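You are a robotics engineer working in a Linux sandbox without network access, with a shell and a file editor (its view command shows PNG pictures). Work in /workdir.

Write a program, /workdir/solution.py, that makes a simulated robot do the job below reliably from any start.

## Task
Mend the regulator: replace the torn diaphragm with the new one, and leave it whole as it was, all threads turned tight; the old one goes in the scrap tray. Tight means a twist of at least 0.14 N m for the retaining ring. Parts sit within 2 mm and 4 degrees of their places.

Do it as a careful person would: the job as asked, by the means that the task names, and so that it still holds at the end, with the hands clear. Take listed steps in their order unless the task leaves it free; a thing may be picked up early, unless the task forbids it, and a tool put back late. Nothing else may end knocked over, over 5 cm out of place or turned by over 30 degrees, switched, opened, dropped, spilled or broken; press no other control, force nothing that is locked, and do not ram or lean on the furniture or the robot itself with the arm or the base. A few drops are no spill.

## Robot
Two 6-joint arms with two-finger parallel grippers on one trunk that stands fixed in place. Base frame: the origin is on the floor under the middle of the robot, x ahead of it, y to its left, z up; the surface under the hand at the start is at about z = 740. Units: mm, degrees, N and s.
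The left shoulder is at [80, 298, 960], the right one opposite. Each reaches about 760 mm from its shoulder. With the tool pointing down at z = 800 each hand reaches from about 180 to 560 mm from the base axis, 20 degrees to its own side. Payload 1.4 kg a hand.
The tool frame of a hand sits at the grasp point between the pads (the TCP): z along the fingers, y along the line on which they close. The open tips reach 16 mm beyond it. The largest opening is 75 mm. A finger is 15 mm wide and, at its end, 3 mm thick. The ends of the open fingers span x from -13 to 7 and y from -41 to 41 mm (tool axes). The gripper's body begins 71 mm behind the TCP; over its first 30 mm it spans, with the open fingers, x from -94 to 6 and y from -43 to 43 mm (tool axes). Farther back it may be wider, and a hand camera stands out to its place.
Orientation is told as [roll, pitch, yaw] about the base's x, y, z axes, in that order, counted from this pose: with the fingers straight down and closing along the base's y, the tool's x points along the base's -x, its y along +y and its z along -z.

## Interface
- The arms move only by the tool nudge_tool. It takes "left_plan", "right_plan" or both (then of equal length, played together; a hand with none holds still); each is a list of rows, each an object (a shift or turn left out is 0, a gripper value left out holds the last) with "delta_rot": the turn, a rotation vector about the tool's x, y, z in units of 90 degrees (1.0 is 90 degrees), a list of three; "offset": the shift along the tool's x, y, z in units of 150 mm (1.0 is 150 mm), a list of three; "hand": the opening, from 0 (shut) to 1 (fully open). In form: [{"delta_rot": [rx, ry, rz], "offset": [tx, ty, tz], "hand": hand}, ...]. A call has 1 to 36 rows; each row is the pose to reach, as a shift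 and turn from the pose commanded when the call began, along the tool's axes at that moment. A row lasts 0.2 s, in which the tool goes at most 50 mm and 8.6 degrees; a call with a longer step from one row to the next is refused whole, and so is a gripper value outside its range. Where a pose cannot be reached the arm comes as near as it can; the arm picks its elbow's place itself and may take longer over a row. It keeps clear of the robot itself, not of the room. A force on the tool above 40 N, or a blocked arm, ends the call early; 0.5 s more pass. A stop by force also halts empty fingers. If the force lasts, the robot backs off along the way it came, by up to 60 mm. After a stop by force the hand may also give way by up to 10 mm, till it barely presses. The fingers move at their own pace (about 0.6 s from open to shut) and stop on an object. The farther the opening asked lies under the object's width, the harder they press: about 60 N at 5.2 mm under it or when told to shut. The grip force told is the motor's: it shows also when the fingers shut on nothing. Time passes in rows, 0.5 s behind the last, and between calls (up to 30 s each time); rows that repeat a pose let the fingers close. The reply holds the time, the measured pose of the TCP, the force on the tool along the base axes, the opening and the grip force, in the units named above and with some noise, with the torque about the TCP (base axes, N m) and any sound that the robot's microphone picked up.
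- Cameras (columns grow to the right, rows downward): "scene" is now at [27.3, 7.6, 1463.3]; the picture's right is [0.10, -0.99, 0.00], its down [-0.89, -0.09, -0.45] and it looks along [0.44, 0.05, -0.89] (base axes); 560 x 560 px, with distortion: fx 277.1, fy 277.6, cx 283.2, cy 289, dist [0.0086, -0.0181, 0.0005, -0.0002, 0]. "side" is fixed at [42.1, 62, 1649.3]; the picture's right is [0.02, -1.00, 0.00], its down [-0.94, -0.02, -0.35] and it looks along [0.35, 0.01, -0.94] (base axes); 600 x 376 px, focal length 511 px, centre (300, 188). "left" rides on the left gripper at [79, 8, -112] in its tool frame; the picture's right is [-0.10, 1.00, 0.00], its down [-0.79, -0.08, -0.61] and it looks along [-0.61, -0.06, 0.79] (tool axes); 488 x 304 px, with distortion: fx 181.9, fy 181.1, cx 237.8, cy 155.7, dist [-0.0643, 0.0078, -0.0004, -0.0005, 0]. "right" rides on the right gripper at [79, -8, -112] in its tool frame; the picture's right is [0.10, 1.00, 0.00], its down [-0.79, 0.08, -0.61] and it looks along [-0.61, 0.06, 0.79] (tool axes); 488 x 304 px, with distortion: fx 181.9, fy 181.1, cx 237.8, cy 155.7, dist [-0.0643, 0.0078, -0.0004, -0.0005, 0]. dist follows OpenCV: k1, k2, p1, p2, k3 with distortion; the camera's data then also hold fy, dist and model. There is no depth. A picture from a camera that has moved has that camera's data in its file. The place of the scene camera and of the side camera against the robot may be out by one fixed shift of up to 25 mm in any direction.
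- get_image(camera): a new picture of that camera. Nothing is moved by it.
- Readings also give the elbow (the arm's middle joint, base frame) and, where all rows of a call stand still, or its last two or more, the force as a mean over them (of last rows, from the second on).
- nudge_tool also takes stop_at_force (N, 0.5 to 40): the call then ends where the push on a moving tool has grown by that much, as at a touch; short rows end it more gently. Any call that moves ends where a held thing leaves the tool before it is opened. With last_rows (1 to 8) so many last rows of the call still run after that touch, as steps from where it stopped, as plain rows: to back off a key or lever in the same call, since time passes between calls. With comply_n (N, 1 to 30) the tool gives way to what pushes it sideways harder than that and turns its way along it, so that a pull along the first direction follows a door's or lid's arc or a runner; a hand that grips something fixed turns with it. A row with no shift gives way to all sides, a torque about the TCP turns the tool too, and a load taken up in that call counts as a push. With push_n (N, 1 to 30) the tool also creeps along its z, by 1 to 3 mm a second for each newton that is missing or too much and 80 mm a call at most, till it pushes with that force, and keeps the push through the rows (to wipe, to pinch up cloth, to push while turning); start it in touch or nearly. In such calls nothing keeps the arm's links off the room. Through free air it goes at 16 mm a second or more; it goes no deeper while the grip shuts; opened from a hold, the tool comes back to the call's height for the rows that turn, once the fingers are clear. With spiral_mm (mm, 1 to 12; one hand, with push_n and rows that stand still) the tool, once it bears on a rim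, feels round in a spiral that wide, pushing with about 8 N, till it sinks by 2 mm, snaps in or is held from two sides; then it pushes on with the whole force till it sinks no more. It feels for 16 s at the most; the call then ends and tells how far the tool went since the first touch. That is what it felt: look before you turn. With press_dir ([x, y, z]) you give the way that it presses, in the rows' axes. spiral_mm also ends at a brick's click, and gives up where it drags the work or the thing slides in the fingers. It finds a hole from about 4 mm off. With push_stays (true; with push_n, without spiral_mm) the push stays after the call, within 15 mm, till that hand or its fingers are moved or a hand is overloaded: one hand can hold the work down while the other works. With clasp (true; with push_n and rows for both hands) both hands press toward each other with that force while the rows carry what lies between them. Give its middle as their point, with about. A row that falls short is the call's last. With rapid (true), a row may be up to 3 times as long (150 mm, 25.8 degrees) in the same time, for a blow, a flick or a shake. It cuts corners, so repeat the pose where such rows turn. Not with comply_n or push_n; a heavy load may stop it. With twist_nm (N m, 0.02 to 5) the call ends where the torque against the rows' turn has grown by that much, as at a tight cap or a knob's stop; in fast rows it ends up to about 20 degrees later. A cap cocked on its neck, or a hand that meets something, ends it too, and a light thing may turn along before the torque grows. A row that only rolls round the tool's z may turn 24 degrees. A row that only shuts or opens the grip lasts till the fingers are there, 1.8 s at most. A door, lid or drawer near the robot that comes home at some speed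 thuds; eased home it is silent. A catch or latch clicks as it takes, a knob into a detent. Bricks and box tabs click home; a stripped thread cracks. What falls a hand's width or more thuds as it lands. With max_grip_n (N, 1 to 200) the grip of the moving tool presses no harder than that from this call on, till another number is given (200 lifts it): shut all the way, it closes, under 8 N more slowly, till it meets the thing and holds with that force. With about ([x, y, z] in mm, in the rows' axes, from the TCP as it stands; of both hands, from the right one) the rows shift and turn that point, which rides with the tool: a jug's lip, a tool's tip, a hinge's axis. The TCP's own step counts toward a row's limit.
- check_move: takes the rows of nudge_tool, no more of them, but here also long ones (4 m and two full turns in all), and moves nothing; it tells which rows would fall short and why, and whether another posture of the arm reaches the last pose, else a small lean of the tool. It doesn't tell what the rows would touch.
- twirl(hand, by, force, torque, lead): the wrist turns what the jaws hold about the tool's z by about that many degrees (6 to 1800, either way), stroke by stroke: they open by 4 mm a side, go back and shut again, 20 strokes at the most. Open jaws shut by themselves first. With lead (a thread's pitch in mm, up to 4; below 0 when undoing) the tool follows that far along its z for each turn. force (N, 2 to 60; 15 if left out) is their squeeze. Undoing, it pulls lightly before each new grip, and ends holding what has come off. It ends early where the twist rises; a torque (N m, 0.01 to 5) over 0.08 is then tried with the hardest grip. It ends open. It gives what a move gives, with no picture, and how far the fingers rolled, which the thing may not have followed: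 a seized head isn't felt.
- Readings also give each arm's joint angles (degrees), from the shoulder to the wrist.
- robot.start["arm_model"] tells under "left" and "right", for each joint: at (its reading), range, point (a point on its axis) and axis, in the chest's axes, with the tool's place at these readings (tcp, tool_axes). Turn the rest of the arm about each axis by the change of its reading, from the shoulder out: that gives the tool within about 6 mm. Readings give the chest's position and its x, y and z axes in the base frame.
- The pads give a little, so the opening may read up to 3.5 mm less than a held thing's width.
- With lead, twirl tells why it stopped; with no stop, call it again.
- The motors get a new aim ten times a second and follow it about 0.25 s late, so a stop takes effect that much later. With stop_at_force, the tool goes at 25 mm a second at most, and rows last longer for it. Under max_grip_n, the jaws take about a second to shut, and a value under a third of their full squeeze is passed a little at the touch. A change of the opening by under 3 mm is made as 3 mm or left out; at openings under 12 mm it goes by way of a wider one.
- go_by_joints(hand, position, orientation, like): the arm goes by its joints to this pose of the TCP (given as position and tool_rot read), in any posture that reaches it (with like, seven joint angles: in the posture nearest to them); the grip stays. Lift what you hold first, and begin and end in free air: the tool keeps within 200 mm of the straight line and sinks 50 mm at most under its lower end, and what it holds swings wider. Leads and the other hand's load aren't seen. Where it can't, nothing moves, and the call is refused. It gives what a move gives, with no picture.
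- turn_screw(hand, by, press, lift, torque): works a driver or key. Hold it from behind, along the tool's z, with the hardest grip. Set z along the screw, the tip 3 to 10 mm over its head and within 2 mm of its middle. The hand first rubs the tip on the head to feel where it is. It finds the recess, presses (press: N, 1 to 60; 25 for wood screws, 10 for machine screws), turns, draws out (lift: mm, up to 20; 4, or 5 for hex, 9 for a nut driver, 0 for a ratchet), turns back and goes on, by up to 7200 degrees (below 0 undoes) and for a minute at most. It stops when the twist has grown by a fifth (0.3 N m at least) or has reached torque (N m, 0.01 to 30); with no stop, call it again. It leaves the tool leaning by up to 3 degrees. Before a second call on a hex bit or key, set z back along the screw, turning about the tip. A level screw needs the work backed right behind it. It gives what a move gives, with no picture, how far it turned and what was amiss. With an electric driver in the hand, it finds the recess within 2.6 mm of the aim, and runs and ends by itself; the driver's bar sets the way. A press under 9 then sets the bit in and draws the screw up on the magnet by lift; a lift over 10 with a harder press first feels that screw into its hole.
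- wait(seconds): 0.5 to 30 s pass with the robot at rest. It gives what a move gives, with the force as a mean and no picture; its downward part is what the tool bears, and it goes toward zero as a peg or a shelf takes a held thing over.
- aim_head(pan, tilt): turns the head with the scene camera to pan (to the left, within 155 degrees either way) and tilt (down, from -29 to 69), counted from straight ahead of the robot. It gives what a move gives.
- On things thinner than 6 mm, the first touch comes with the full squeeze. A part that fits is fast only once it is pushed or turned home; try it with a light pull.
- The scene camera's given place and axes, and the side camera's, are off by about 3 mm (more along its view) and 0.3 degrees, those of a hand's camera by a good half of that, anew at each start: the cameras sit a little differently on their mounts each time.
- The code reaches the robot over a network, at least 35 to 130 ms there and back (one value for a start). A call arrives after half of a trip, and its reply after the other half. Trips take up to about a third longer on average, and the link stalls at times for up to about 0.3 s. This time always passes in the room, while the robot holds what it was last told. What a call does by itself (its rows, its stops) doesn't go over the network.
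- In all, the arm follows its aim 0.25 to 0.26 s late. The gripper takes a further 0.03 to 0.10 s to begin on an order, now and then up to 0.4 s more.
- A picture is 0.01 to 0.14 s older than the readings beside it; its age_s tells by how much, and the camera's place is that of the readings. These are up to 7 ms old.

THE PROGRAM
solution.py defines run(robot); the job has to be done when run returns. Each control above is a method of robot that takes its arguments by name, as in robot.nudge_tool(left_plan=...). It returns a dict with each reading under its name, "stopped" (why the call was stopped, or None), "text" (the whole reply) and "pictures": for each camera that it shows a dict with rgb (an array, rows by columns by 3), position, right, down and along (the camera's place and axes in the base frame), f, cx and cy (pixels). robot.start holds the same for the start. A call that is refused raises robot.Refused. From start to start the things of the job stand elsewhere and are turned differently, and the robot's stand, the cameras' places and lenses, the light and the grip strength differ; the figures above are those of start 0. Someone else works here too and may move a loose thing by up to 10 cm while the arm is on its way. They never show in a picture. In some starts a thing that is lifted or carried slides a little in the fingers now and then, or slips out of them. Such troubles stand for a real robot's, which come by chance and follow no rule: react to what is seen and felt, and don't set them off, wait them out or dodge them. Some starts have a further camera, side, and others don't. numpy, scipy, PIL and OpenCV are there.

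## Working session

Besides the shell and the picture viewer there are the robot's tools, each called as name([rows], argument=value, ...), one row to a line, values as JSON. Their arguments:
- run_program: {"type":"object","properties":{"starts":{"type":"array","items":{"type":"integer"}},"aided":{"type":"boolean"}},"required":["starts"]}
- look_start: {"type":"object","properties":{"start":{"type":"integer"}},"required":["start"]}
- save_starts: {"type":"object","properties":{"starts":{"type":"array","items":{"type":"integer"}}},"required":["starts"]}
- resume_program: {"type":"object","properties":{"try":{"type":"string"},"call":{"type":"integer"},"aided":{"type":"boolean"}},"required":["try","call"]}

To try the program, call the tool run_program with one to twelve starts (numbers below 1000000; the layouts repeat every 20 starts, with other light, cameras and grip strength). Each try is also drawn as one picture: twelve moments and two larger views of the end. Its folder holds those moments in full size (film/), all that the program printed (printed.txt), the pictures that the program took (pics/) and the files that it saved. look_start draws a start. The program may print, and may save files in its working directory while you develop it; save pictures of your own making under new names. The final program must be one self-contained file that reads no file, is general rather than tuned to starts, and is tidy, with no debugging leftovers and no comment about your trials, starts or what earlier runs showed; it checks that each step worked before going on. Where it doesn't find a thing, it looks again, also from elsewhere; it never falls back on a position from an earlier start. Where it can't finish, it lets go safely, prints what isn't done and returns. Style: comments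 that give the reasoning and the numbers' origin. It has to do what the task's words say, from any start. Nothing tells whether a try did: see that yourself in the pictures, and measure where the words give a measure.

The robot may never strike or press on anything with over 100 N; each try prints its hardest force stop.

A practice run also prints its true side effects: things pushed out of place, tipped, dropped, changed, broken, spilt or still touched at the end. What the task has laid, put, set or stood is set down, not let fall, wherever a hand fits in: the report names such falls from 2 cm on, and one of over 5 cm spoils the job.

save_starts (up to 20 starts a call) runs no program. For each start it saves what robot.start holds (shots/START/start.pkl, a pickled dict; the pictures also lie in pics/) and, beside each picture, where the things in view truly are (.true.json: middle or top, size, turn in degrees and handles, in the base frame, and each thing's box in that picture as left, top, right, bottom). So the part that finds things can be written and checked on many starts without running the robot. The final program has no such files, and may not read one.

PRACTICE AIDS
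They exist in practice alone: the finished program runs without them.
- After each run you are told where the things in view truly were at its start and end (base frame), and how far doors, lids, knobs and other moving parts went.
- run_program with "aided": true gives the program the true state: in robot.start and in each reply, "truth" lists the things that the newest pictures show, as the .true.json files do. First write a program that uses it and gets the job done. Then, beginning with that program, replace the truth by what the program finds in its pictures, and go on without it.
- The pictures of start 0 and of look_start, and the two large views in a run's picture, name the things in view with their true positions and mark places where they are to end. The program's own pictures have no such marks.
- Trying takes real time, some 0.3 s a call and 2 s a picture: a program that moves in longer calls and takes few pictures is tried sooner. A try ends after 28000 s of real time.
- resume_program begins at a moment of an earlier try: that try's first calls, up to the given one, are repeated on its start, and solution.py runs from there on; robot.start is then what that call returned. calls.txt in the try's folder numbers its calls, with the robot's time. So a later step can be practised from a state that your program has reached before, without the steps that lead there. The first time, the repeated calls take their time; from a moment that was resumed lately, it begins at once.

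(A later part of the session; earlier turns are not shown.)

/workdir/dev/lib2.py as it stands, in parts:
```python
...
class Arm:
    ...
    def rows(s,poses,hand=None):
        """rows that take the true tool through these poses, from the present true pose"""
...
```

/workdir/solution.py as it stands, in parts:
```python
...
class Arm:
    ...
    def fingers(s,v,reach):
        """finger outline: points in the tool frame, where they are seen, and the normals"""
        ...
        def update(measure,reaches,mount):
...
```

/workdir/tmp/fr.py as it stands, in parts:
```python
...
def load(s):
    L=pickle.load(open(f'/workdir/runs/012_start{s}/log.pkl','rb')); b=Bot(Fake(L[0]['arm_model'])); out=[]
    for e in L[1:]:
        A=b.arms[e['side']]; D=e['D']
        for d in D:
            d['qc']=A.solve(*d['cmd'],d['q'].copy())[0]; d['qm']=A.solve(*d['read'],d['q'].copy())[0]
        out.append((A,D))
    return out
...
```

View /workdir/tmp/a.png

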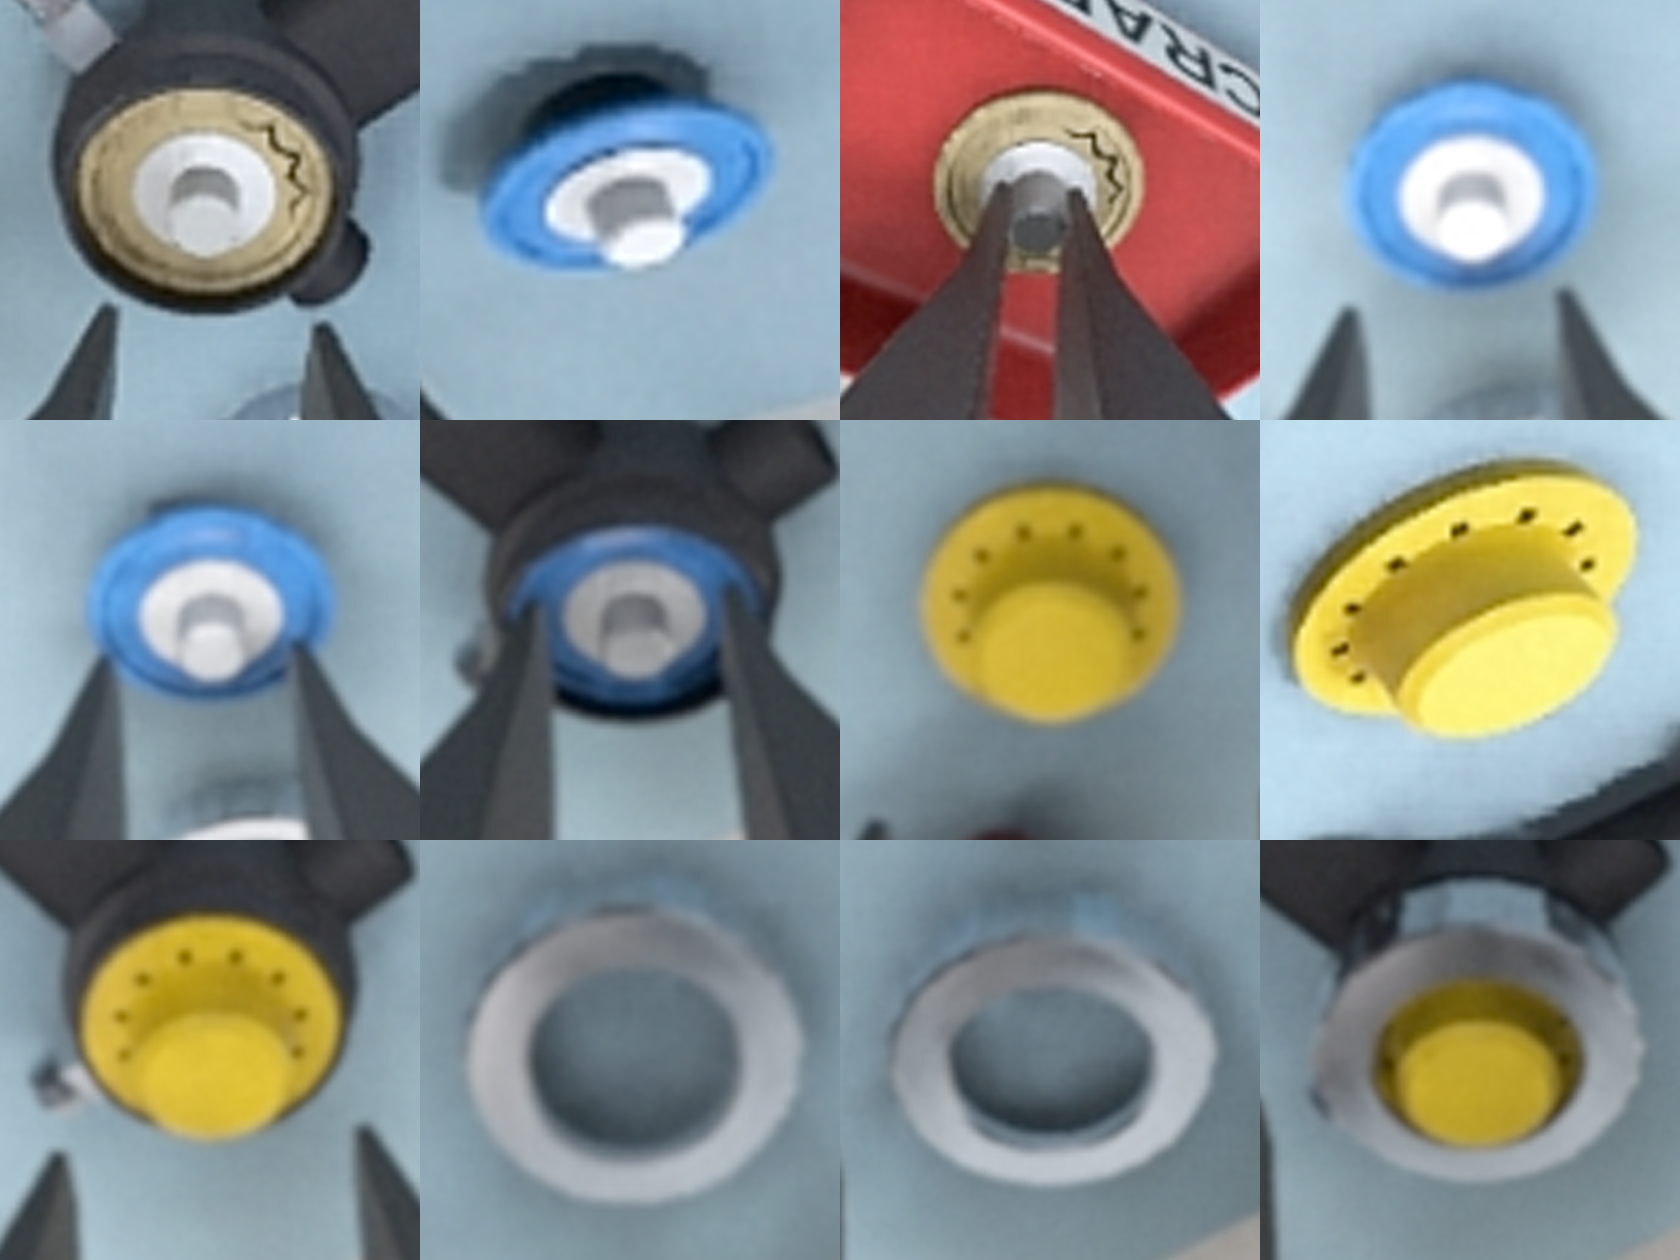

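```bash
mkdir -p /workdir/src; cd /workdir/src; cat > a_head.py <<'E'
"""Mend the regulator: ring off, cover out, torn diaphragm to the scrap tray,
new diaphragm in, cover in, ring on and tight.

The arms' readings are off by degrees and the parts fit within a millimetre, so
every hand picture also corrects a model of the arm: the mat's edges tell where
the camera is, the fingers' outline how it sits on the hand.  All places are in
the frame that the mat defines.  Units: mm, degrees, N, N m.
"""
from collections import namedtuple

import cv2
import numpy as np
from scipy.ndimage import gaussian_filter1d, uniform_filter1d
from scipy.spatial.transform import Rotation

UP = np.array([0., 0., 1.])


class Trouble(Exception):
    """A step cannot be finished."""


class Slipped(Exception):
    """The part is no longer in the fingers."""


def rot(vector):
    return cv2.Rodrigues(np.radians(np.asarray(vector, float)))[0]


def rotvec(matrix):
    return np.degrees(Rotation.from_matrix(matrix).as_rotvec())


def heading(yaw):
    return rot(yaw * UP)[:, 0]


def wrap(angle):
    return (angle + 180) % 360 - 180


def level(point, z):
    return np.array([point[0], point[1], z], float)


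def apart(a, b):
    return np.linalg.norm((np.asarray(a) - b)[..., :2], axis=-1)


def down(yaw, lean):
    """Tool axes with the fingers down, their tips leaning out toward yaw."""
    return rot(yaw * UP) @ np.diag([-1., 1., -1.]) @ rot([0, -lean, 0])


E
cat > b_things.py <<'E'
# ---------------------------------------------------------------- the things
# Sizes as measured in the cameras' pictures; heights count from a thing's foot.

MAT_Z = 751.
MAT_HALF = np.array([138.2, 278.2])
STAND_Z = 765.                      # top of the post that the new diaphragm lies on
TRAY_FLOOR_Z, TRAY_RIM_Z = 755., 779.
NECK_Z = 787.                       # top of the case's threaded neck
PITCH = 1.5                         # the ring comes off after 2.5 turns
THREAD_DEGREES = 900.

# grip: height of the grip point; width: what the jaws read on the part;
# squeeze: N; seat: z of its foot when it is laid in or on the case.
Part = namedtuple('Part', 'title radius height grip opening width squeeze seat')
PARTS = {
    'ring': Part('retaining ring', 29.5, 14, 9.5, 75, 57.5, 200, 778 + PITCH * THREAD_DEGREES / 360),
    'cover': Part('purge cover', 23, 21, 14, 45, 27.2, 20, 782),
    'old': Part('torn diaphragm', 23, 13, 11.5, 30, 10.3, 20, 779),
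    'new': Part('new diaphragm', 23, 13, 11.5, 30, 10.3, 20, 779),
}
RING_TIGHT_Z = 778.


E
cat > c_view.py <<'E'
# -------------------------------------------------------------------- pictures

class View:
    """A picture with its camera's lens and pose (t, R)."""

    def __init__(self, picture):
        self.rgb = np.asarray(picture['rgb'], np.float32)
        self.f = np.array([picture['f'], picture.get('fy', picture['f'])])
        self.c = np.array([picture['cx'], picture['cy']]) - .5
        self.dist = np.asarray(picture.get('dist', np.zeros(5)), float)
        self.t = np.array(picture['position'], float)
        axes = np.array([picture['right'], picture['down'], picture['along']], float)
        self.R = Rotation.from_matrix(axes.T).as_matrix()

    def project(self, points, t=None, R=None):
        c = (np.asarray(points, float) - (self.t if t is None else t)) @ (self.R if R is None else R)
        depth = np.maximum(c[..., 2], 1e-3)
        x, y = c[..., 0] / depth, c[..., 1] / depth
        k1, k2, p1, p2, k3 = self.dist
        r2 = x * x + y * y
        near = r2 < 4               # the lens polynomial folds back far outside the picture
        r2 = np.minimum(r2, 4)
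        gain = 1 + r2 * (k1 + r2 * (k2 + r2 * k3))
        u = x * gain + near * (2 * p1 * x * y + p2 * (r2 + 2 * x * x))
        v = y * gain + near * (2 * p2 * x * y + p1 * (r2 + 2 * y * y))
        return np.stack([u, v], -1) * self.f + self.c

    def inside(self, uv, margin=1):
        return ((uv >= margin) & (uv <= np.array(self.rgb.shape[1::-1]) - 1 - margin)).all(-1)

    def colours(self, uv):
        grid = np.clip(uv, -1e4, 1e4).astype(np.float32).reshape(len(uv), -1, 2)
        found = cv2.remap(self.rgb, grid[..., 0], grid[..., 1], cv2.INTER_LINEAR)
        return found.reshape(uv.shape[:-1] + (3,))


def blueness(colour):
    return np.log((colour[..., 2] + 4) / (colour[..., 0] + 4))


def peak(slope, steps, allowed=True):
    """Per row of slope: the step of its highest allowed peak, and that peak's height."""
    left, middle, right = slope[:, :-2], slope[:, 1:-1], slope[:, 2:]
    allowed = np.broadcast_to(allowed, slope.shape)[:, 1:-1]
    height = np.where(allowed & (middle >= left) & (middle >= right), middle, 0)
    at = np.arange(len(slope)), height.argmax(1)
    shift = (left[at] - right[at]) / np.minimum(left[at] - 2 * middle[at] + right[at], -1e-9)
    return steps[at[1] + 1] + .5 * np.clip(shift, -1, 1) * (steps[1] - steps[0]), height[at]


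def mat_colour(view, board):
    grid = np.stack(np.meshgrid(np.linspace(-.8, .8, 15), np.linspace(-.9, .9, 31)), -1).reshape(-1, 2)
    uv = view.project(np.c_[grid * MAT_HALF + board, np.full(len(grid), MAT_Z)])
    seen = view.colours(uv)[view.inside(uv)]
    if len(seen) < 5:
        raise Trouble('the mat is not in view')
    return np.median(seen[seen[:, 1] >= .6 * np.percentile(seen[:, 1], 85)], 0)


def mat_edges(view, board, reach):
    """Points of the mat's outline, where they are seen, the edge's normal there, and a weight."""
    corners = MAT_HALF * np.array([[1, 1], [-1, 1], [-1, -1], [1, -1], [1, 1]])
    sides = [np.linspace(a, b, int(np.linalg.norm(b - a) / 5) + 1)[2:-2] for a, b in zip(corners, corners[1:])]
    points = np.vstack([np.c_[side + board, np.full(len(side), MAT_Z)] for side in sides])
    along = np.vstack([np.c_[np.gradient(side, axis=0), np.zeros(len(side))] for side in sides]) / 25
    uv = view.project(points)
    tangent = view.project(points + along) - uv
    length = np.linalg.norm(tangent, axis=1) + 1e-9
    tangent /= length[:, None]
    normal = np.c_[-tangent[:, 1], tangent[:, 0]]
    normal *= np.sign(((view.project(points + np.cross(along, UP)) - uv) * normal).sum(1))[:, None]
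    steps = np.arange(-reach - 6, reach + 6.01, .5)
    line = uv[:, None] + steps[:, None] * normal[:, None]
    colour = sum(view.colours(line + k * tangent[:, None]) for k in (-1, 0, 1)) / 3
    # The mat is bluer than the table by about 0.27 and about as bright.
    mat = mat_colour(view, board)
    smooth = uniform_filter1d(colour, 7, axis=1)
    inner, outer = smooth[:, :-12], smooth[:, 12:]
    drop, shown = blueness(inner) - blueness(outer), view.inside(line, 2)
    allowed = ((abs(blueness(inner) - blueness(mat)) < .13) & (drop > .11) & (drop < .65)
               & (outer[..., 1] > .6 * inner[..., 1]) & (outer[..., 1] < 1.7 * inner[..., 1])
               & (inner[..., 1] > .3 * mat[1]) & shown[:, :-12] & shown[:, 12:] & (abs(steps[6:-6]) <= reach))
    slope = -np.gradient(gaussian_filter1d(blueness(colour), 2, axis=1), axis=1)[:, 6:-6]
    offset, height = peak(slope, steps[6:-6], allowed)
    seen = uv + (offset[:, None] - .4) * normal     # the board's side draws the edge out by 0.4 px
    weight = np.minimum(1, length * 25 / 3)         # points under 3 px apart repeat each other
    return [a[height > 0] for a in (points, seen, normal, weight)]


# A finger's outline as the hand camera sees it (tool frame, y from the pad):
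# the outer edge from root to tip, then the pad's edge from tip to root.
FINGER = [np.c_[[6.5] * 10, [23.4, 19.55, 16.2, 12.8, 9.46, 6.95, 5.5, 4.63, 3.7, 3.],
                [-50, -40, -32, -24, -16, -8, 0, 5, 10, 14]],
          np.c_[[4.67, .11, -3.59, -7.05, -11.53, -18.19, -23.24, -30.63, -38.86], [0] * 9,
                [14.97, 15.05, 14.9, 12.11, 7.38, -.68, -9.83, -21.8, -33.16]]]


def finger_edges(view, tcp, R, width, reach):
    """As mat_edges, for the dark fingers' outline; the points are in the tool frame."""
    found, steps = [], np.arange(-reach, reach + .01, .25)
    for side in (1, -1):
        for outline in FINGER:
            points = (outline + [0, width / 2, 0]) * [1, side, 1]
            uv = view.project(tcp + points @ R.T)
            tangent = np.gradient(uv, axis=0)
            normal = side * np.c_[-tangent[:, 1], tangent[:, 0]] / np.linalg.norm(tangent, axis=1)[:, None]
            grey = view.colours(uv[:, None] + steps[:, None] * normal[:, None]).mean(2)
            offset, height = peak(np.gradient(gaussian_filter1d(grey, 2, axis=1), axis=1), steps)
            good = (height > 3) & (abs(offset) < reach - .6) & (grey[:, 0] < 110)
            found.append([a[good] for a in (points, uv + offset[:, None] * normal, normal, np.full(len(uv), .5))])
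    return [np.concatenate(a) for a in zip(*found)]


def robust(residual, scale):
    """Least-squares weights that forget points lying more than about scale off."""
    return 1 / (1 + (residual / scale) ** 2) ** 2 / scale ** 2


def jacobian(function, size):
    """The function's value at zero and its derivatives there."""
    value = function(np.zeros(size))
    return value, np.stack([(function(step * 1e-3) - value) / 1e-3 for step in np.eye(size)], 1)


E
cat > e_arm.py <<'E'
# --------------------------------------------------------------------- the arms

JOINTS = [0, 1, 3, 4, 5, 6]                             # the third reading is no joint
PLAY = np.array([.13, .39, .23, .23, .1, .19])          # degrees by which friction holds a joint back
STIFFNESS = np.array([75., 75, 75, 10, 10, 10])         # N m per radian, from pressing with known bends
MID_POSTURE = np.array([0., 45, 85, 35, 90, 0])
GRIP_POINT = np.array([.5, 0, 12])                      # between the pads, 4 mm from their tips
# The arm's errors and their likely sizes: joint zeros, their drift with posture, a part that is
# new in each posture, the arm's place against the mat, and the camera's shift and turn on the hand.
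ZERO, DRIFT, LOCAL, BASE, MOUNT, TURN = (slice(a, b) for a, b in
                                         ((0, 6), (6, 12), (12, 18), (18, 21), (21, 24), (24, 27)))
SPREAD = np.r_[[2.5] * 6, [.7] * 6, [.12] * 6, [10, 10, 2], [1.7, 1, 2], [.2] * 3]


class Arm:
    """One arm, told to move its true grip point; it learns its errors from each picture."""

    def __init__(self, job, side):
        self.job, self.side = job, side
        model = job.reading['arm_model'][side]
        chest, axes = np.array(job.reading['chest position']), np.array(job.reading['chest axes']).T
        self.q0 = np.array(model['at'])[JOINTS]
        self.range = np.array(model['range'])[JOINTS]
        self.points = np.array(model['point'])[JOINTS] @ axes.T + chest
        self.axes = np.array(model['axis'])[JOINTS] @ axes.T
        self.axes /= np.linalg.norm(self.axes, axis=1)[:, None]
        self.tcp = axes @ model['tcp'] + chest
        self.tool = Rotation.from_matrix(axes @ np.array(model['tool_axes']).T).as_matrix()
        self.errors, self.covariance = np.zeros(27), np.diag(SPREAD ** 2)
        self.q_seen, self.calibrated = self.q0, False
        self.start_from_reading()

    def read(self, name):
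        return np.array(self.job.reading[self.side + '_' + name], float)

    @property
    def q(self):
        return self.read('joint angles')[JOINTS]

    def chain(self, q):
        """TCP, tool axes, and each joint's point and axis, as the robot reckons them."""
        R, t, points, axes = np.eye(3), np.zeros(3), [], []
        for axis, point, angle in zip(self.axes, self.points, q - self.q0):
            points.append(R @ point + t)
            axes.append(R @ axis)
            turn = rot(axis * angle)
            t, R = t + R @ (point - turn @ point), R @ turn
        return R @ self.tcp + t, R @ self.tool, np.array(points), np.array(axes)

    def true_chain(self, q):
        e = self.errors
        tcp, R, points, axes = self.chain(q + e[ZERO] + e[DRIFT] * np.radians(q - MID_POSTURE) + e[LOCAL])
        return tcp + e[BASE], R, points + e[BASE], axes

    def corrected(self, place, axes):
        """A frame on the hand, as read, carried over to where it truly is."""
        (tcp, R), (true_tcp, true_R) = self.chain(self.q)[:2], self.true_chain(self.q)[:2]
        return true_tcp + true_R @ R.T @ (place - tcp), true_R @ R.T @ axes

    def read_pose(self):
        turn = Rotation.from_euler('xyz', self.read('tool_rot'), degrees=True).as_matrix()
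        return self.read('position'), turn @ down(0, 0)

    def pose(self):
        return self.corrected(*self.read_pose())

    def at(self):
        """The true grip point and tool axes."""
        tcp, R = self.pose()
        return tcp + R @ GRIP_POINT, R

    def aimed(self):
        tcp, R = self.true_chain(self.aim)[:2]
        return tcp + R @ GRIP_POINT, R

    def solve(self, point, R, q):
        """Joint readings near q that bring the grip point to this pose, and whether they do."""
        for _ in range(20):
            tcp, now, points, axes = self.true_chain(q)
            miss = np.r_[point - R @ GRIP_POINT - tcp, rotvec(R @ now.T)]
            if abs(miss).max() < .02:
                break
            J = np.r_[np.radians(np.cross(axes, tcp - points)).T, axes.T]
            step = np.linalg.solve(J.T @ J + 1e-3 * np.eye(6), J.T @ miss)
            q = q + step * min(1, 25 / abs(step).max())
        return q, abs(miss).max() < .5

    def bearing(self, point):
        """The yaw at which the wrist stands straight over this point."""
        way = point - self.points[0]
        return np.degrees(np.arctan2(way[1], way[0]))

    def can_reach(self, point, yaw, lean):
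        R = down(yaw, lean)
        start = MID_POSTURE + [self.q0[0] + np.sign(self.axes[0, 2]) * (self.bearing(point) - self.bearing(self.tcp)),
                               0, 0, 0, 0, wrap(yaw - self.bearing(point))]
        q, solved = self.solve(point, R, start)
        camera = point + R @ [79, 0, -124]
        # Keep the elbow bent, all joints off their stops, and the camera off the robot's own plate.
        return (solved and q[2] > 32 and (q > self.range[:, 0] + 4).all() and (q < self.range[:, 1] - 4).all()
                and (camera[0] > 195 or camera[2] > 925))

    # Moving.  Rows count from the last command, so that is kept here; it leads
    # the aim by the joints' play and by the bend that gives the wanted push.

    def start_from_reading(self):
        self.command, self.aim = self.read_pose(), self.solve(*self.at(), self.q)[0]
        self.lead, self.bias, self.push = np.zeros(6), np.zeros(6), 0

    def follow(self, path, hold=0, **options):
        """Run through (grip point, tool axes, downward push) and rest for hold rows."""
        (tcp0, R0), rows = self.command, []
        aim, lead, touching = self.aim, self.lead, self.push > 0 or path[-1][2] > 0
        for point, R, push in path:
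            q, solved = self.solve(point, R, aim)
            if not solved:
                raise Trouble('the %s hand does not reach' % self.side)
            aim, lead = q, np.clip(lead + 2 * (q - aim), -PLAY, PLAY)
            points, axes = self.true_chain(q)[2:]
            bend = np.degrees(np.cross(axes, point - points) @ (-push * UP) / 1000 / STIFFNESS)
            tcp, R = self.chain(q + lead + self.bias + bend)[:2]
            rows.append({'offset': list(R0.T @ (tcp - tcp0) / 150), 'delta_rot': list(rotvec(R0.T @ R) / 90)})
        stopped = self.job.call('nudge_tool', **{self.side + '_plan': rows + rows[-1:] * hold}, **options)
        self.command, self.aim, self.lead, self.push = (tcp, R), aim, lead, push
        if stopped:
            self.start_from_reading()       # a stop sets the command to the measured pose
        elif not touching:
            self.bias = self.bias + .4 * np.clip(aim - self.solve(*self.at(), self.q)[0], -1, 1)
        return stopped

    def move(self, point, R, push=0, step=20, **options):
        """A straight move; step is in mm a row."""
        (start, R0), push0 = self.aimed(), self.push
        turn = rotvec(R @ R0.T)
        count = int(np.ceil(max(1, np.linalg.norm(point - start) / step, np.linalg.norm(turn) / 7,
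                                abs(push - push0) / 4)))
        path = [(start + (point - start) * s, rot(turn * s) @ R0, push0 + (push - push0) * s)
                for s in np.arange(1, count + 1) / count]
        for first in range(0, count, 32):
            stopped = self.follow(path[first:first + 32], **options)
            if stopped:
                return stopped
        return None

    def settle(self, point, R, within=.8, step=20):
        """Move, then correct for what friction has kept back."""
        for _ in range(5):
            self.move(point, R, step=step)
            miss = self.at()[0] - point
            if np.hypot(*miss[:2]) < within and abs(miss[2]) < 1.5 * within:
                break

    def relax(self):
        """Stop pushing, and stay where the hand is."""
        point, R = self.aimed()
        self.move(level(point, self.at()[0][2] + .15 * self.push), R)   # links give 0.15 mm per N, unread
        self.move(*self.at())

    def jaws(self, opening, squeeze=200):
        """Open or shut; returns the width reached."""
        self.job.call('nudge_tool', **{self.side + '_plan': [{'hand': opening / 75}]}, max_grip_n=squeeze)
        for _ in range(4):
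            width = self.read('width')
            self.job.call('nudge_tool', **{self.side + '_plan': [{'hand': opening / 75}]})
            if abs(self.read('width') - width) < .5:
                break
        return self.read('width')

    def park(self):
        """Up and out to its own side, clear of the work and of the head camera's view."""
        point, R = self.aimed()
        if point[2] < 850:
            self.move(level(point, 860), R)
        self.move(np.array([300, 370 * np.sign(self.points[0, 1]), 950]), down(0, 0), step=35)

    # Seeing.

    def place_camera(self, view, given):
        """Set the view's pose from the arm's errors; returns its derivatives by them."""
        t, R = self.corrected(*given)
        _, tool, points, axes = self.true_chain(self.q)
        view.t, view.R = t + tool @ self.errors[MOUNT], rot(tool @ self.errors[TURN]) @ R
        J = np.zeros((6, 27))
        J[:, ZERO] = J[:, LOCAL] = np.r_[np.radians(np.cross(axes, view.t - points)).T, axes.T]
        J[:, DRIFT] = J[:, ZERO] * np.radians(self.q - MID_POSTURE)
        J[:3, BASE], J[:3, MOUNT], J[3:, TURN] = np.eye(3), tool, tool
        return J

    def learn(self, view, given, find_edges, reaches, on_hand):
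        """One step of an iterated Kalman filter, with edges sought ever closer."""
        prior, certainty = self.errors, np.linalg.inv(self.covariance)
        for reach in reaches:
            J = self.place_camera(view, given)
            points, seen, normal, weight = find_edges(reach)
            for scale in np.repeat([reach / 1.5, reach / 3, reach / 6], 2):
                tcp, R = self.pose()
                world = tcp + points @ R.T if on_hand else points
                residual, A = jacobian(
                    lambda d: ((view.project(world, view.t + d[:3], rot(d[3:]) @ view.R) - seen) * normal).sum(1), 6)
                A = A @ J
                if on_hand:
                    A[:, :MOUNT.start] = 0      # the fingers move with the camera
                w = .6 * weight * robust(residual, scale)
                H = A.T @ (A * w[:, None]) + certainty
                self.errors = self.errors - np.linalg.solve(H, A.T @ (w * residual) + certainty @ (self.errors - prior))
                J = self.place_camera(view, given)
        self.covariance = np.linalg.inv(H)
        return int((abs(residual) < .7).sum())

    def look(self, fingers=False):
        """A picture with its true camera pose."""
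        view = self.job.picture(self.side)
        given = view.t, view.R
        kept = np.ones(27)
        kept[LOCAL] = np.exp(-abs(self.q - self.q_seen).max() / 15)
        self.q_seen, self.errors = self.q, self.errors * kept
        self.covariance = self.covariance * np.outer(kept, kept) + np.diag(SPREAD ** 2 * (1 - kept ** 2))
        if fingers:
            self.learn(view, given, lambda reach: finger_edges(view, *self.pose(), self.read('width'), reach),
                       (9, 5, 3), True)
        J = self.place_camera(view, given)
        doubt = np.sqrt(np.diag(J @ self.covariance @ J.T)[3:].max())
        view.edges = self.learn(view, given, lambda reach: mat_edges(view, self.job.board, reach),
                                (36, 12, 4, 3) if doubt > 1.2 else (10, 4, 3), False)
        view.hand = self.pose() + (self.read('width'),)
        return view

    def calibrate(self, centre):
        """Four pictures from well above the work, with the wrist turned differently."""
        yaw = self.bearing(centre)
        centre = self.points[0] + heading(yaw) * np.clip(apart(centre, self.points[0]), 380, 470)
        for back, z, turn, opening in ((50, 910, 0, 75), (50, 870, 40, 30), (50, 870, -40, 30), (0, 840, 0, 75)):
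            self.move(level(centre - back * heading(yaw), z), down(yaw + turn, 13), step=35)
            self.jaws(opening)
            edges = self.look(fingers=True).edges
        if edges < 30:
            raise Trouble("the %s hand's camera does not find the mat's edges" % self.side)
        self.calibrated = True


E
cat > f_job.py <<'E'
# ---------------------------------------------------------------------- the job

LEANS = (13, 20, 26, 32)        # 13 degrees sets the fingertips' corner down; more reaches farther
RUN_PUSH = 10.                  # N that keep the case still while the ring runs free
FIRM_PUSH = 27.                 # the mat then holds about 0.26 N m
TIGHT = .2                      # the 0.14 N m asked, and a margin for the wrist's friction


class Job:
    def __init__(self, robot):
        self.robot, self.reading = robot, robot.start
        self.arms = [Arm(self, 'left'), Arm(self, 'right')]
        self.arm = None                     # the one at work; the other is parked
        self.board = None                   # middle of the mat
        self.foot, self.yaw = {}, {}        # where things were last seen
        self.stack = ['old', 'cover', 'ring']
        self.threaded = True
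        self.held, self.hang = None, None   # the part in the fingers, and its foot from the grip point

    def call(self, name, **arguments):
        self.reading = getattr(self.robot, name)(**arguments)
        return self.reading['stopped']

    def picture(self, camera):
        return View(self.robot.get_image(camera=camera)['pictures'][camera])

    # Where things are.

    def place(self, name):
        if name not in self.stack:
            return self.foot[name]
        return level(self.foot['case'], RING_TIGHT_Z if name == 'ring' and self.threaded else PARTS[name].seat)

    def top(self):
        """The height that a carried part has to clear."""
        return max([NECK_Z] + [self.place(name)[2] + PARTS[name].height for name in self.stack])

    def obstacles(self, but):
        """Everything on the mat, as discs."""
        case = self.foot['case']
        discs = [(case, 48), (case - 45 * heading(self.yaw['case']), 32), (self.foot['tray'], 71), (self.stand, 23)]
        return discs + [(self.foot[name], part.radius) for name, part in PARTS.items()
                        if name not in self.stack and name != but]

    def free_spot(self, name):
        """A place on the mat with room for the open fingers, near the case and within easy reach."""
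        steps = [np.arange(-half + 45, half - 44, 5) for half in MAT_HALF]
        spots = np.stack(np.meshgrid(*steps), -1).reshape(-1, 2) + self.board
        spots = np.c_[spots, np.full(len(spots), MAT_Z)]
        room = np.min([apart(spots, centre) - radius for centre, radius in self.obstacles(name)], 0)
        reach = apart(spots, self.arm.points[0])
        cost = (np.maximum(0, 62 - room) * 10 + apart(spots, self.foot['case'])
                + 3 * np.maximum(0, abs(reach - 380) - 70) + 3 * np.maximum(0, 320 - spots[:, 0]))
        return spots[cost.argmin()]

    # Choosing a hand and its attitude.

    def use_hand(self, *points):
        """The hand at work if it reaches these points easily, else the one that is nearer."""
        reach = {arm: max(apart(point, arm.points[0]) for point in points) for arm in self.arms}
        arm = self.arm if self.arm and reach[self.arm] < 490 else min(self.arms, key=reach.get)
        if arm is not self.arm:
            if self.arm:
                self.arm.park()
            self.arm = arm
            if not arm.calibrated:
                arm.calibrate(self.foot['case'])
            self.travel(level(points[0], 850), self.attitude(points[0], self.lean_for(*points)))

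    def yaw_for(self, point, lean):
        bearing = self.arm.bearing(point)
        for turn in (0, 25, -25, 50, -50, 75, -75):
            if all(self.arm.can_reach(level(point, z), bearing + turn, lean) for z in (point[2] + 10, 835)):
                return bearing + turn
        return None

    def lean_for(self, *points):
        """A held part has to stay level, so one lean serves for a whole carry."""
        for lean in LEANS:
            if all(self.yaw_for(point, lean) is not None for point in points):
                return lean
        raise Trouble('the work is out of reach')

    def attitude(self, point, lean):
        yaw = self.yaw_for(point, lean)
        if yaw is None:
            raise Trouble('the work is out of reach')
        return down(yaw, lean)

    def swing_for(self):
        """The lean and half stroke with which the wrist can go round the ring."""
        ring = self.place('ring')
        for lean, swing in ((13, 88), (13, 66), (20, 66), (26, 55), (32, 44), (32, 30)):
            if all(self.arm.can_reach(level(ring, z), self.arm.bearing(ring) + turn, lean)
                   for turn in (-swing, 0, swing) for z in (785, 825)):
                return lean, swing
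        raise Trouble('the ring is out of reach')

    def travel(self, point, R):
        """Up if need be, across, and down."""
        start, R0 = self.arm.aimed()
        clear = self.top() + 5 + (-self.hang[2] if self.held else 8)
        if apart(start, point) > 12:
            if start[2] < clear - 1:
                self.go(level(start, clear), R0, step=10)
            if point[2] < clear - 1:
                self.go(level(point, clear), R)
        self.go(point, R)

    def go(self, point, R, **options):
        stopped = self.arm.move(point, R, **options)
        self.check_hold()
        if stopped:
            raise Trouble('the hand was stopped: %s' % stopped)

    def check_hold(self):
        if self.held and self.arm.read('width') < PARTS[self.held].width - 5:
            raise Slipped

    # Taking and putting.

    def grip_point(self, name, R):
        lean = np.arccos(-R[2, 2])
        # The fingertip's corner is 3 mm beyond and 6 mm beside the grip point: 4.3 mm down at 13 degrees.
        return self.place(name) + UP * (PARTS[name].grip + 3 * np.cos(lean) + 6 * np.sin(lean) - 4.3)

    def grasp(self, name, attitude, heights=(32, 16)):
        """Come down on the part, looking on the way, and shut the fingers on it."""
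        part, arm = PARTS[name], self.arm
        for _ in range(3):
            arm.jaws(part.opening)
            for height in heights:
                for _ in range(5):
                    R = attitude(self.place(name))
                    aim = self.grip_point(name, R)
                    self.travel(aim + height * UP, R)
                    self.find(name)
                    if apart(aim, self.place(name)) < 4:
                        break
                else:
                    raise Trouble('the %s does not stay in one place' % part.title)
            arm.settle(self.grip_point(name, R), R, step=8)
            if abs(arm.jaws(0, part.squeeze) - part.width) < 2.5:
                return
            arm.jaws(part.opening)
            self.go(arm.aimed()[0] + 30 * UP, R, step=10)
        raise Trouble('the fingers get no proper hold of the %s' % part.title)

    def lift(self, name, height):
        """Raise the gripped part and see how it hangs."""
        point, R = self.arm.at()
        self.held, self.hang = name, self.place(name) - point
        if name in self.stack:
            self.stack.remove(name)
        self.go(point + height * UP, R, step=4)
        self.see_held(self.arm.look())

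    def let_go(self):
        name, arm = self.held, self.arm
        arm.relax()
        self.foot[name] = arm.at()[0] + self.hang
        self.held = None
        arm.jaws(PARTS[name].opening)
        point, R = arm.aimed()
        self.go(point + 32 * UP, R, step=8)

    def bring_over(self, target, attitude, heights):
        """Hold the part's foot at these heights over a target that is looked for anew each time."""
        for height in heights:
            for _ in range(5):
                aim = target(None)
                R = attitude(aim)
                self.turn_hang(R)
                self.travel(level(aim, height) - self.hang, R)
                view = self.arm.look()
                self.see_held(view)
                if apart(aim, target(view)) < 4:
                    break
            else:
                raise Trouble('the place for the %s keeps changing' % PARTS[self.held].title)
        return R

    def turn_hang(self, R):
        self.hang = R @ self.arm.aimed()[1].T @ self.hang

    def set_down(self, target, lean):
        R = self.bring_over(target, lambda point: self.attitude(point, lean), [self.top() + 5])
        aim = target(None)
        self.go(aim - self.hang + 6 * UP, R, step=8)
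        self.go(aim - self.hang, R, push=3, step=3)     # the push finds the surface within 6 mm
        self.let_go()

    def seat(self, attitude):
        """Lower the held part into or onto the neck until it lies home, and leave it pressed."""
        name, arm = self.held, self.arm

        def case(view):
            if view:
                self.find('case', view)
            return self.foot['case']

        clear = self.top() + 5
        for heights in ([clear + 18, clear], [clear], [clear]):
            R = self.bring_over(case, attitude, heights)
            home = level(self.foot['case'], PARTS[name].seat) - self.hang
            arm.settle(level(home, NECK_Z + 4 - self.hang[2]), R, within=.6, step=8)
            self.go(home, R, push=2, step=3)
            # The play is under a millimetre: circle under a light push until the part drops in.
            for radius in (1.2, 2.2, 3.2, None):
                self.check_hold()
                if arm.at()[0][2] < home[2] + 2:
                    return
                if radius:
                    arm.follow([(home + radius * heading(a), R, 2) for a in range(0, 421, 30)] + [(home, R, 2)])
            self.go(level(home, clear - self.hang[2]), R, step=4)
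        raise Trouble('the %s does not go home' % PARTS[name].title)

    def carry(self, name, goal):
        """Bring a part to the mat, the tray or the case, and see that it got there."""
        for _ in range(5):
            try:
                places = [self.place(name)] + ([self.foot[goal]] if goal != 'mat' else [])
                if not self.held:
                    self.use_hand(*places)
                    lean = self.lean_for(*places)
                    self.grasp(name, lambda point: self.attitude(point, lean))
                    self.lift(name, 12)
                lean = np.degrees(np.arccos(-self.arm.aimed()[1][2, 2]))
                if goal == 'case':
                    self.seat(lambda point: self.attitude(point, lean))
                    self.let_go()
                elif goal == 'tray':
                    self.set_down(self.tray_floor, lean)
                else:
                    spot = self.free_spot(name)
                    self.set_down(lambda view: spot, lean)
            except Slipped:
                self.lost(name)
            if self.lies(name) == goal:
                return
        raise Trouble('the %s does not get to the %s' % (PARTS[name].title, goal))

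    def tray_floor(self, view):
        if view:
            self.find('tray', view)
        return level(self.foot['tray'], TRAY_FLOOR_Z)

    def lost(self, name):
        print('The %s slipped out of the fingers; looking for it.' % PARTS[name].title)
        point, R = self.arm.aimed()
        self.foot[name], self.held = level(point, MAT_Z), None
        self.go(level(point, max(point[2], 835)), R)
        self.arm.jaws(PARTS[name].opening)

    # The ring.

    def stroke(self, start, turn, lean, push, parts=1):
        """Turn the gripped ring while pressing the case onto the mat; yields the twist after each part."""
        arm = self.arm
        point = arm.at()[0] if not arm.push else arm.aimed()[0]
        self.go(point, down(start, lean), push=push)
        for share in np.arange(1, parts + 1) / parts:
            for half in (share - .5 / parts, share) if abs(turn) / parts > 90 else (share,):
                self.go(point, down(start + turn * half, lean), push=push, hold=3 * (half == share))
            yield -np.sign(turn) * arm.read('wrist_torque')[2]

    def regrip_ring(self, sign):
        """Take the ring with the wrist wound back for a stroke in this direction."""
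        self.use_hand(self.foot['case'])
        lean, swing = self.swing_for()
        point, R = self.arm.aimed()
        if apart(point, self.foot['case']) < 12:
            self.go(level(point, max(point[2], 810)), down(self.arm.bearing(point), lean))
        start = self.arm.bearing(self.foot['case']) - sign * swing
        self.grasp('ring', lambda point: down(start, lean), heights=(24,))
        return start, 2 * swing * sign, lean

    def release_ring(self):
        """Let go, rise, and tell how far the case has turned since it was last seen."""
        before = self.yaw['case']
        self.arm.relax()
        self.arm.jaws(75)
        point, R = self.arm.aimed()
        self.go(point + 24 * UP, R, step=8)
        self.find('case')
        return wrap(self.yaw['case'] - before)

    def unscrew(self):
        undone, push = 0, FIRM_PUSH
        for _ in range(24):
            start, turn, lean = self.regrip_ring(1)
            if undone < 20:
                turn = min(turn, 60)        # a ring that sticks would only drag the case round
            list(self.stroke(start, turn, lean, push))
            dragged = self.release_ring()
            if dragged % 360 > turn - 25 and dragged % 360 < turn + 60:
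                push = min(push + 5, 35) if push > RUN_PUSH else FIRM_PUSH
                continue
            undone, push = undone + turn - dragged, RUN_PUSH
            if undone > THREAD_DEGREES + 60 and self.ring_comes_off():
                return
        raise Trouble('the retaining ring does not come off')

    def ring_comes_off(self):
        """Lift the ring a little; a case that rises with it is still on the thread."""
        lean = self.lean_for(self.foot['case'])
        self.threaded = False
        self.grasp('ring', lambda point: self.attitude(point, lean), heights=(24,))
        point, R = self.arm.at()
        self.go(point + 10 * UP, R, step=3)
        if self.case_lifted():
            self.go(point, R, push=2, step=3)
            self.release_ring()
            self.threaded = True
            return False
        self.held, self.hang = 'ring', self.place('ring') - point
        self.stack.remove('ring')
        return True

    def screw_on(self):
        self.threaded = True
        done = 0
        for _ in range(24):
            start, turn, lean = self.regrip_ring(-1)
            if done < THREAD_DEGREES - 120:
                turn = max(turn, done - THREAD_DEGREES + 70)
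                list(self.stroke(start, turn, lean, RUN_PUSH))
                dragged = -self.release_ring() % 360
                done = THREAD_DEGREES if 45 < dragged < 20 - turn else done - turn - wrap(dragged)
                continue
            # The twist grows by about 0.01 N m a degree until the case slides on the mat.
            firm = 0
            for twist in self.stroke(start, turn, lean, FIRM_PUSH, parts=int(-turn // 11)):
                firm = firm + 1 if twist >= TIGHT else 0
                if firm == 2:
                    self.release_ring()
                    return twist
            self.release_ring()
        raise Trouble('the retaining ring does not get tight')

    def square_up(self, yaw):
        """Turn the whole regulator back; its own weight holds far too little to loosen the ring."""
        for _ in range(4):
            turn = wrap(yaw - self.yaw['case'])
            if abs(turn) < 8:
                return
            lean, swing = self.swing_for()
            turn = np.clip(turn, -2 * swing, 2 * swing)
            start = self.arm.bearing(self.foot['case']) - turn / 2
            self.grasp('ring', lambda point: down(start, lean), heights=(24,))
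            point = self.arm.at()[0]
            for z, share in ((4, 0), (4, .5), (4, 1)):
                self.go(point + z * UP, down(start + turn * share, lean), step=3)
            self.go(point, down(start + turn, lean), push=2, step=3)
            self.release_ring()

    def steps(self):
        return [('find the work', self.survey),
                ('unscrew the retaining ring', self.unscrew),
                ('lay the ring aside', lambda: self.carry('ring', 'mat')),
                ('lift the purge cover out', lambda: self.carry('cover', 'mat')),
                ('put the torn diaphragm in the scrap tray', lambda: self.carry('old', 'tray')),
                ('put the new diaphragm in', lambda: self.carry('new', 'case')),
                ('put the purge cover back', lambda: self.carry('cover', 'case')),
                ('set the ring on the neck', lambda: self.carry('ring', 'case')),
                ('turn the ring tight', self.screw_on),
                ('set the regulator straight', lambda: self.square_up(self.first_yaw))]


E
cat > z_aid.py <<'E'
import pickle, time, traceback
np.set_printoptions(precision=2,suppress=True,linewidth=200)
LOG=[]
NAMES={'ring':'retaining ring','cover':'purge cover','old':'torn diaphragm','new':'new diaphragm','case':'regulator case','tray':'scrap tray'}
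def true_of(truth,name):
    for t in truth or []:
        if t['name']==NAMES.get(name,name):
            c=np.array(t['centre']); yaw=wrap(t['yaw']+90); c[2]=t['foot_top_z'][0]
            if name=='case': c=c+rot(yaw*UP)@[17,2,0]
            return c,yaw,t['tilt']
class Logged:
    truth=None; step=''
    def call(s,name,**k):
        st=super().call(name,**k); o=s.reading; a,b=o['text'].split('time_s',1); ex=(a+b.split('head pan, tilt')[-1].split(']',1)[-1]).replace('\n',' ; ').strip(' ;')
        if ex: print('   !!',o['time_s'],ex[:300])
        return st
    def picture(s,camera):
        o=s.robot.get_image(camera=camera); s.truth=o.get('truth'); pic=o['pictures'][camera]; v=View(pic)
        LOG.append(dict(cam=camera,pic=dict(pic),view=v,truth=s.truth,step=s.step,stack=list(s.stack),held=s.held,threaded=s.threaded,board=s.board,foot={k:np.array(x) for k,x in s.foot.items()},yaw=dict(s.yaw),hang=s.hang,
                        reading={k:x for k,x in s.reading.items() if k not in('pictures','text','truth','arm_model')}))
        return v
    def st(s,tag):
        a=s.arm; g,R=a.at(); print('  %-14s t%.0f #%d %s'%(tag,s.reading['time_s'],len(LOG)-1,a.side),g,'aim',g-a.aimed()[0],'yaw %.0f'%np.degrees(np.arctan2(-R[0,1],R[1,1])),'F',a.read('force'),'T',a.read('wrist_torque'),'w',a.read('width'),a.read('grasp_force'))
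    def stroke(s,*a,**k):
        for t in super().stroke(*a,**k): s.st('twist %.2f'%t); yield t
    def release_ring(s):
        d=super().release_ring(); r,c=true_of(s.truth,'ring'),true_of(s.truth,'case'); print('  case turned %.1f'%d,s.foot['case'],'true rel',r and c and (wrap(r[1]-c[1]),c)); return d
    def grasp(s,name,*a,**k): super().grasp(name,*a,**k); s.st('grasp '+name)
    def let_go(s): s.st('let go '+s.held); super().let_go()
def dump():
    for e in LOG:
        v=e.pop('view',None)
        if v: e.update(t=v.t,R=v.R,hand=getattr(v,'hand',None),edges=getattr(v,'edges',None))
    pickle.dump(LOG,open('log.pkl','wb'))
E
cat > z_truth.py <<'E'
class Aided(Logged,Job):
    def survey(s):
        for a in s.arms: a.park()
        s.picture('scene'); s.board=true_of(s.truth,'regulator job board')[0][:2]
        for n in('case','tray','new'): s.foot[n],s.yaw[n],_=true_of(s.truth,n)
        s.stand=s.foot['new'].copy(); s.first_yaw=s.yaw['case']
    def find(s,name,view=None):
        view=view or s.arm.look()
        if name in s.stack: name='case'
        t=true_of(s.truth,name)
        if not t: print('   not in view',name); s.picture('scene'); t=true_of(s.truth,name)
        if not t: return
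        if name=='case':
            for n in s.stack:
                u=true_of(s.truth,n)
                if u: t=(level(u[0],MAT_Z),)+t[1:]
        if apart(t[0],s.foot[name])>5 or t[2]>3: print('   MOVED',name,s.foot[name],t)
        s.foot[name],s.yaw[name]=t[:2]
    def see_held(s,view):
        t=true_of(s.truth,s.held); h=t[0]-s.arm.at()[0]; print('   held',s.held,h,'tilt',t[2],'edges',view.edges)
        if np.linalg.norm(h-s.hang)>15: raise Slipped
        s.hang=h
    def case_lifted(s):
        s.arm.look(); return true_of(s.truth,'case')[0][2]>MAT_Z+4
    def lies(s,name):
        s.find(name); p=s.foot[name]; t=true_of(s.truth,name)
        if apart(p,s.foot['case'])<5 and abs(p[2]-PARTS[name].seat)<1.6: s.stack.append(name); w='case'
        else: w='tray' if apart(p,s.foot['tray'])<50 and p[2]<760 else 'mat' if p[2]<753 else None
        print('  lies',name,w,t); return w
def run(robot):
    job=Aided(robot); LOG.append(dict(cam=None,start={k:x for k,x in robot.start.items() if k!='pictures'}))
    try:
        for title,step in job.steps():
            job.step=title; print(title,job.reading['time_s']); step()
        job.arm.park(); job.picture('scene')
    except Exception: traceback.print_exc(file=__import__('sys').stdout)
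    dump()
E
cat a_head.py b_things.py c_view.py e_arm.py f_job.py z_aid.py z_truth.py > ../solution.py; cd ..; python - <<'E'
import pickle
exec(open('solution.py').read())
class R: pass
r=R(); r.start=pickle.load(open('shots/0/start.pkl','rb')); j=Job(r)
for a in j.arms:
    print(a.axes[0],a.q0,a.bearing(a.tcp))
    for p in ([380,70,780.],[275,205,775.],[480,-80,790.],[360,-175,765.]):
        p=np.array(p); print(p,[a.can_reach(p,a.bearing(p)+t,13) for t in(-88,0,88)])
E
```

```text
[ 0.  0. -1.] [ 6.87 11.   88.3  81.11 89.95  6.95] -7.9811692849147144
[380.  70. 780.] [np.True_, np.True_, np.True_]
[275. 205. 775.] [np.True_, np.False_, np.True_]
[480. -80. 790.] [np.False_, np.False_, np.False_]
[ 360. -175.  765.] [np.False_, np.False_, np.False_]
[0. 0. 1.] [43.31 16.26 76.88 86.5  90.27 43.32] 48.71805803332066
[380.  70. 780.] [np.True_, np.True_, np.True_]
[275. 205. 775.] [np.False_, np.False_, np.False_]
[480. -80. 790.] [np.True_, np.True_, np.True_]
[ 360. -175.  765.] [np.True_, np.True_, np.True_]
```

```bash
cd /workdir/src; python - <<'E'
s=open('e_arm.py').read()
s=s.replace("""        start = MID_POSTURE + [self.q0[0] + np.sign(self.axes[0, 2]) * (self.bearing(point) - self.bearing(self.tcp)),
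                               0, 0, 0, 0, wrap(yaw - self.bearing(point))]
        q, solved = self.solve(point, R, start)
""","""        q, solved = self.solve(point, R, np.r_[self.axes[0, 2] * self.bearing(point), MID_POSTURE[1:]])
""")
open('e_arm.py','w').write(s)
E
cat a_head.py b_things.py c_view.py e_arm.py f_job.py z_aid.py z_truth.py > ../solution.py
```

```text
(no output)
```

run_program(starts=[2], aided=true)

```text
start 2: the program ran to its end; ended at 210 s after 165 calls; force stops 0; side effects: ss ring is still touched; picture: runs/018_start2/film.png
truly, at the start (base frame, mm): new diaphragm middle [275.0, 205.0, 771.0], turned 90.0 degrees; purge cover middle [330.0, 70.0, 792.0], turned -90.0 degrees; retaining ring middle [330.0, 70.0, 785.0], turned -90.0 degrees; scrap top [360.0, -125.0, 755.0], turned -90.0 degrees; regulator case middle [313.0, 68.0, 769.0], turned -90.0 degrees; regulator job board middle [305.0, 70.0, 752.0], turned -90.0 degrees; scrap tray middle [360.0, -125.0, 765.0], turned -90.0 degrees; regulator leaflet middle [606.0, 88.0, 873.0], turned -96.0 degrees; blue hose middle [452.0, -355.0, 744.0]
truly, at the end (base frame, mm): new diaphragm middle [275.0, 205.0, 771.0], turned 90.0 degrees; purge cover middle [321.0, 75.0, 792.0], turned -62.0 degrees; retaining ring middle [323.0, 73.0, 799.0], turned -51.0 degrees; scrap top [360.0, -125.0, 755.0], turned -90.0 degrees; regulator case middle [307.0, 65.0, 769.0], turned -63.0 degrees; regulator job board middle [305.0, 70.0, 752.0], turned -90.0 degrees; scrap tray middle [360.0, -125.0, 765.0], turned -90.0 degrees; blue hose middle [452.0, -355.0, 744.0]; regulator leaflet middle [606.0, 88.0, 873.0], turned -96.0 degrees; red hose middle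 [452.0, -473.0, 744.0]; blue hose plug middle [558.0, -387.0, 747.0], turned -90.0 degrees; blue hose plug middle [558.0, -323.0, 747.0], turned -90.0 degrees; red hose plug middle [558.0, -441.0, 747.0], turned -90.0 degrees; red hose plug middle [558.0, -505.0, 747.0], turned -90.0 degrees; green hose plug middle [558.0, -559.0, 747.0], turned -90.0 degrees
t90 #10 left [325.21  71.13 786.86] aim [-0.89 -0.21 -0.09] yaw 47 F [-0.8  1.1  9.9] T [-0.15 -0.15  0.01] w 57.5 56.4
  case turned 3.0 [326.  71. 751.] true rel (41.0, (array([326.01,  71.05, 751.  ]), 14.0, 0))
  grasp ring     t108 #12 left [325.3   69.58 786.85] aim [-0.7  -1.42 -0.62] yaw -129 F [-1.   0.6  0.9] T [-0.02  0.02 -0.01] w 57.7 57.3
  twist -0.02    t116 #12 left [326.16  71.1  786.27] aim [ 0.85  1.52 -0.59] yaw 47 F [-1.1  1.1 10.7] T [-0.08 -0.23  0.02] w 57.7 56.9
  case turned 2.0 [325.  71. 751.] true rel (-144.0, (array([324.79,  70.61, 751.  ]), 16.0, 0))
  grasp ring     t133 #14 left [325.36  70.44 786.4 ] aim [ 0.36 -0.56 -1.07] yaw -129 F [ 0.1 -0.8  0.8] T [ 0.   -0.01 -0.02] w 58.0 56.2
  twist 0.02     t141 #14 left [324.15  70.68 786.06] aim [-1.21  0.24 -0.34] yaw 47 F [-0.6  0.2 10.2] T [-0.07 -0.22 -0.02] w 58.0 56.9
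  case turned 2.0 [324.  72. 751.] true rel (30.0, (array([324.55,  71.16, 751.  ]), 18.0, 0))
  grasp ring     t160 #16 left [324.35  71.37 787.16] aim [ 0.35 -0.63 -0.32] yaw -129 F [-0.3  0.2 -0.1] T [0.   0.   0.01] w 58.0 57.0
  twist 0.06     t168 #16 left [323.19  70.52 786.23] aim [-1.16 -0.85 -0.92] yaw 47 F [-0.8  1.  11. ] T [-0.07 -0.19 -0.06] w 58.0 57.1
  case turned 2.0 [323.  72. 751.] true rel (-155.0, (array([323.29,  71.69, 751.  ]), 20.0, 0))
  grasp ring     t185 #18 left [322.57  71.95 787.26] aim [-0.43 -0.05 -0.21] yaw -129 F [-0.1  0.4  1.1] T [0.04 0.03 0.01] w 57.5 57.2
  twist -0.00    t193 #18 left [321.83  73.41 786.14] aim [-0.74  1.45 -1.12] yaw 47 F [-1.3  0.7 10.4] T [-0.19 -0.15  0.  ] w 57.5 57.8
  case turned 7.0 [321.  75. 751.] true rel (12.0, (array([321.24,  73.5 , 751.  ]), 27.0, 0))
  grasp ring     t209 #20 left [319.99  74.01 790.43] aim [-1.01 -0.99 -0.79] yaw -41 F [ 0.4 -0.2 -0.7] T [-0.02 -0.01 -0.02] w 57.3 57.3
lay the ring aside 210.4
Traceback (most recent call last):
  File "solution.py", line 877, in run
    job.step=title; print(title,job.reading['time_s']); step()
                                                        ~~~~^^
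  File "solution.py", line 800, in <lambda>
    ('lay the ring aside', lambda: self.carry('ring', 'mat')),
                                   ~~~~~~~~~~^^^^^^^^^^^^^^^
  File "solution.py", line 662, in carry
    places = [self.place(name)] + ([self.foot[goal]] if goal != 'mat' else [])
              ~~~~~~~~~~^^^^^^
  File "solution.py", line 471, in place
    return self.foot[name]
           ~~~~~~~~~^^^^^^
KeyError: 'ring'
```

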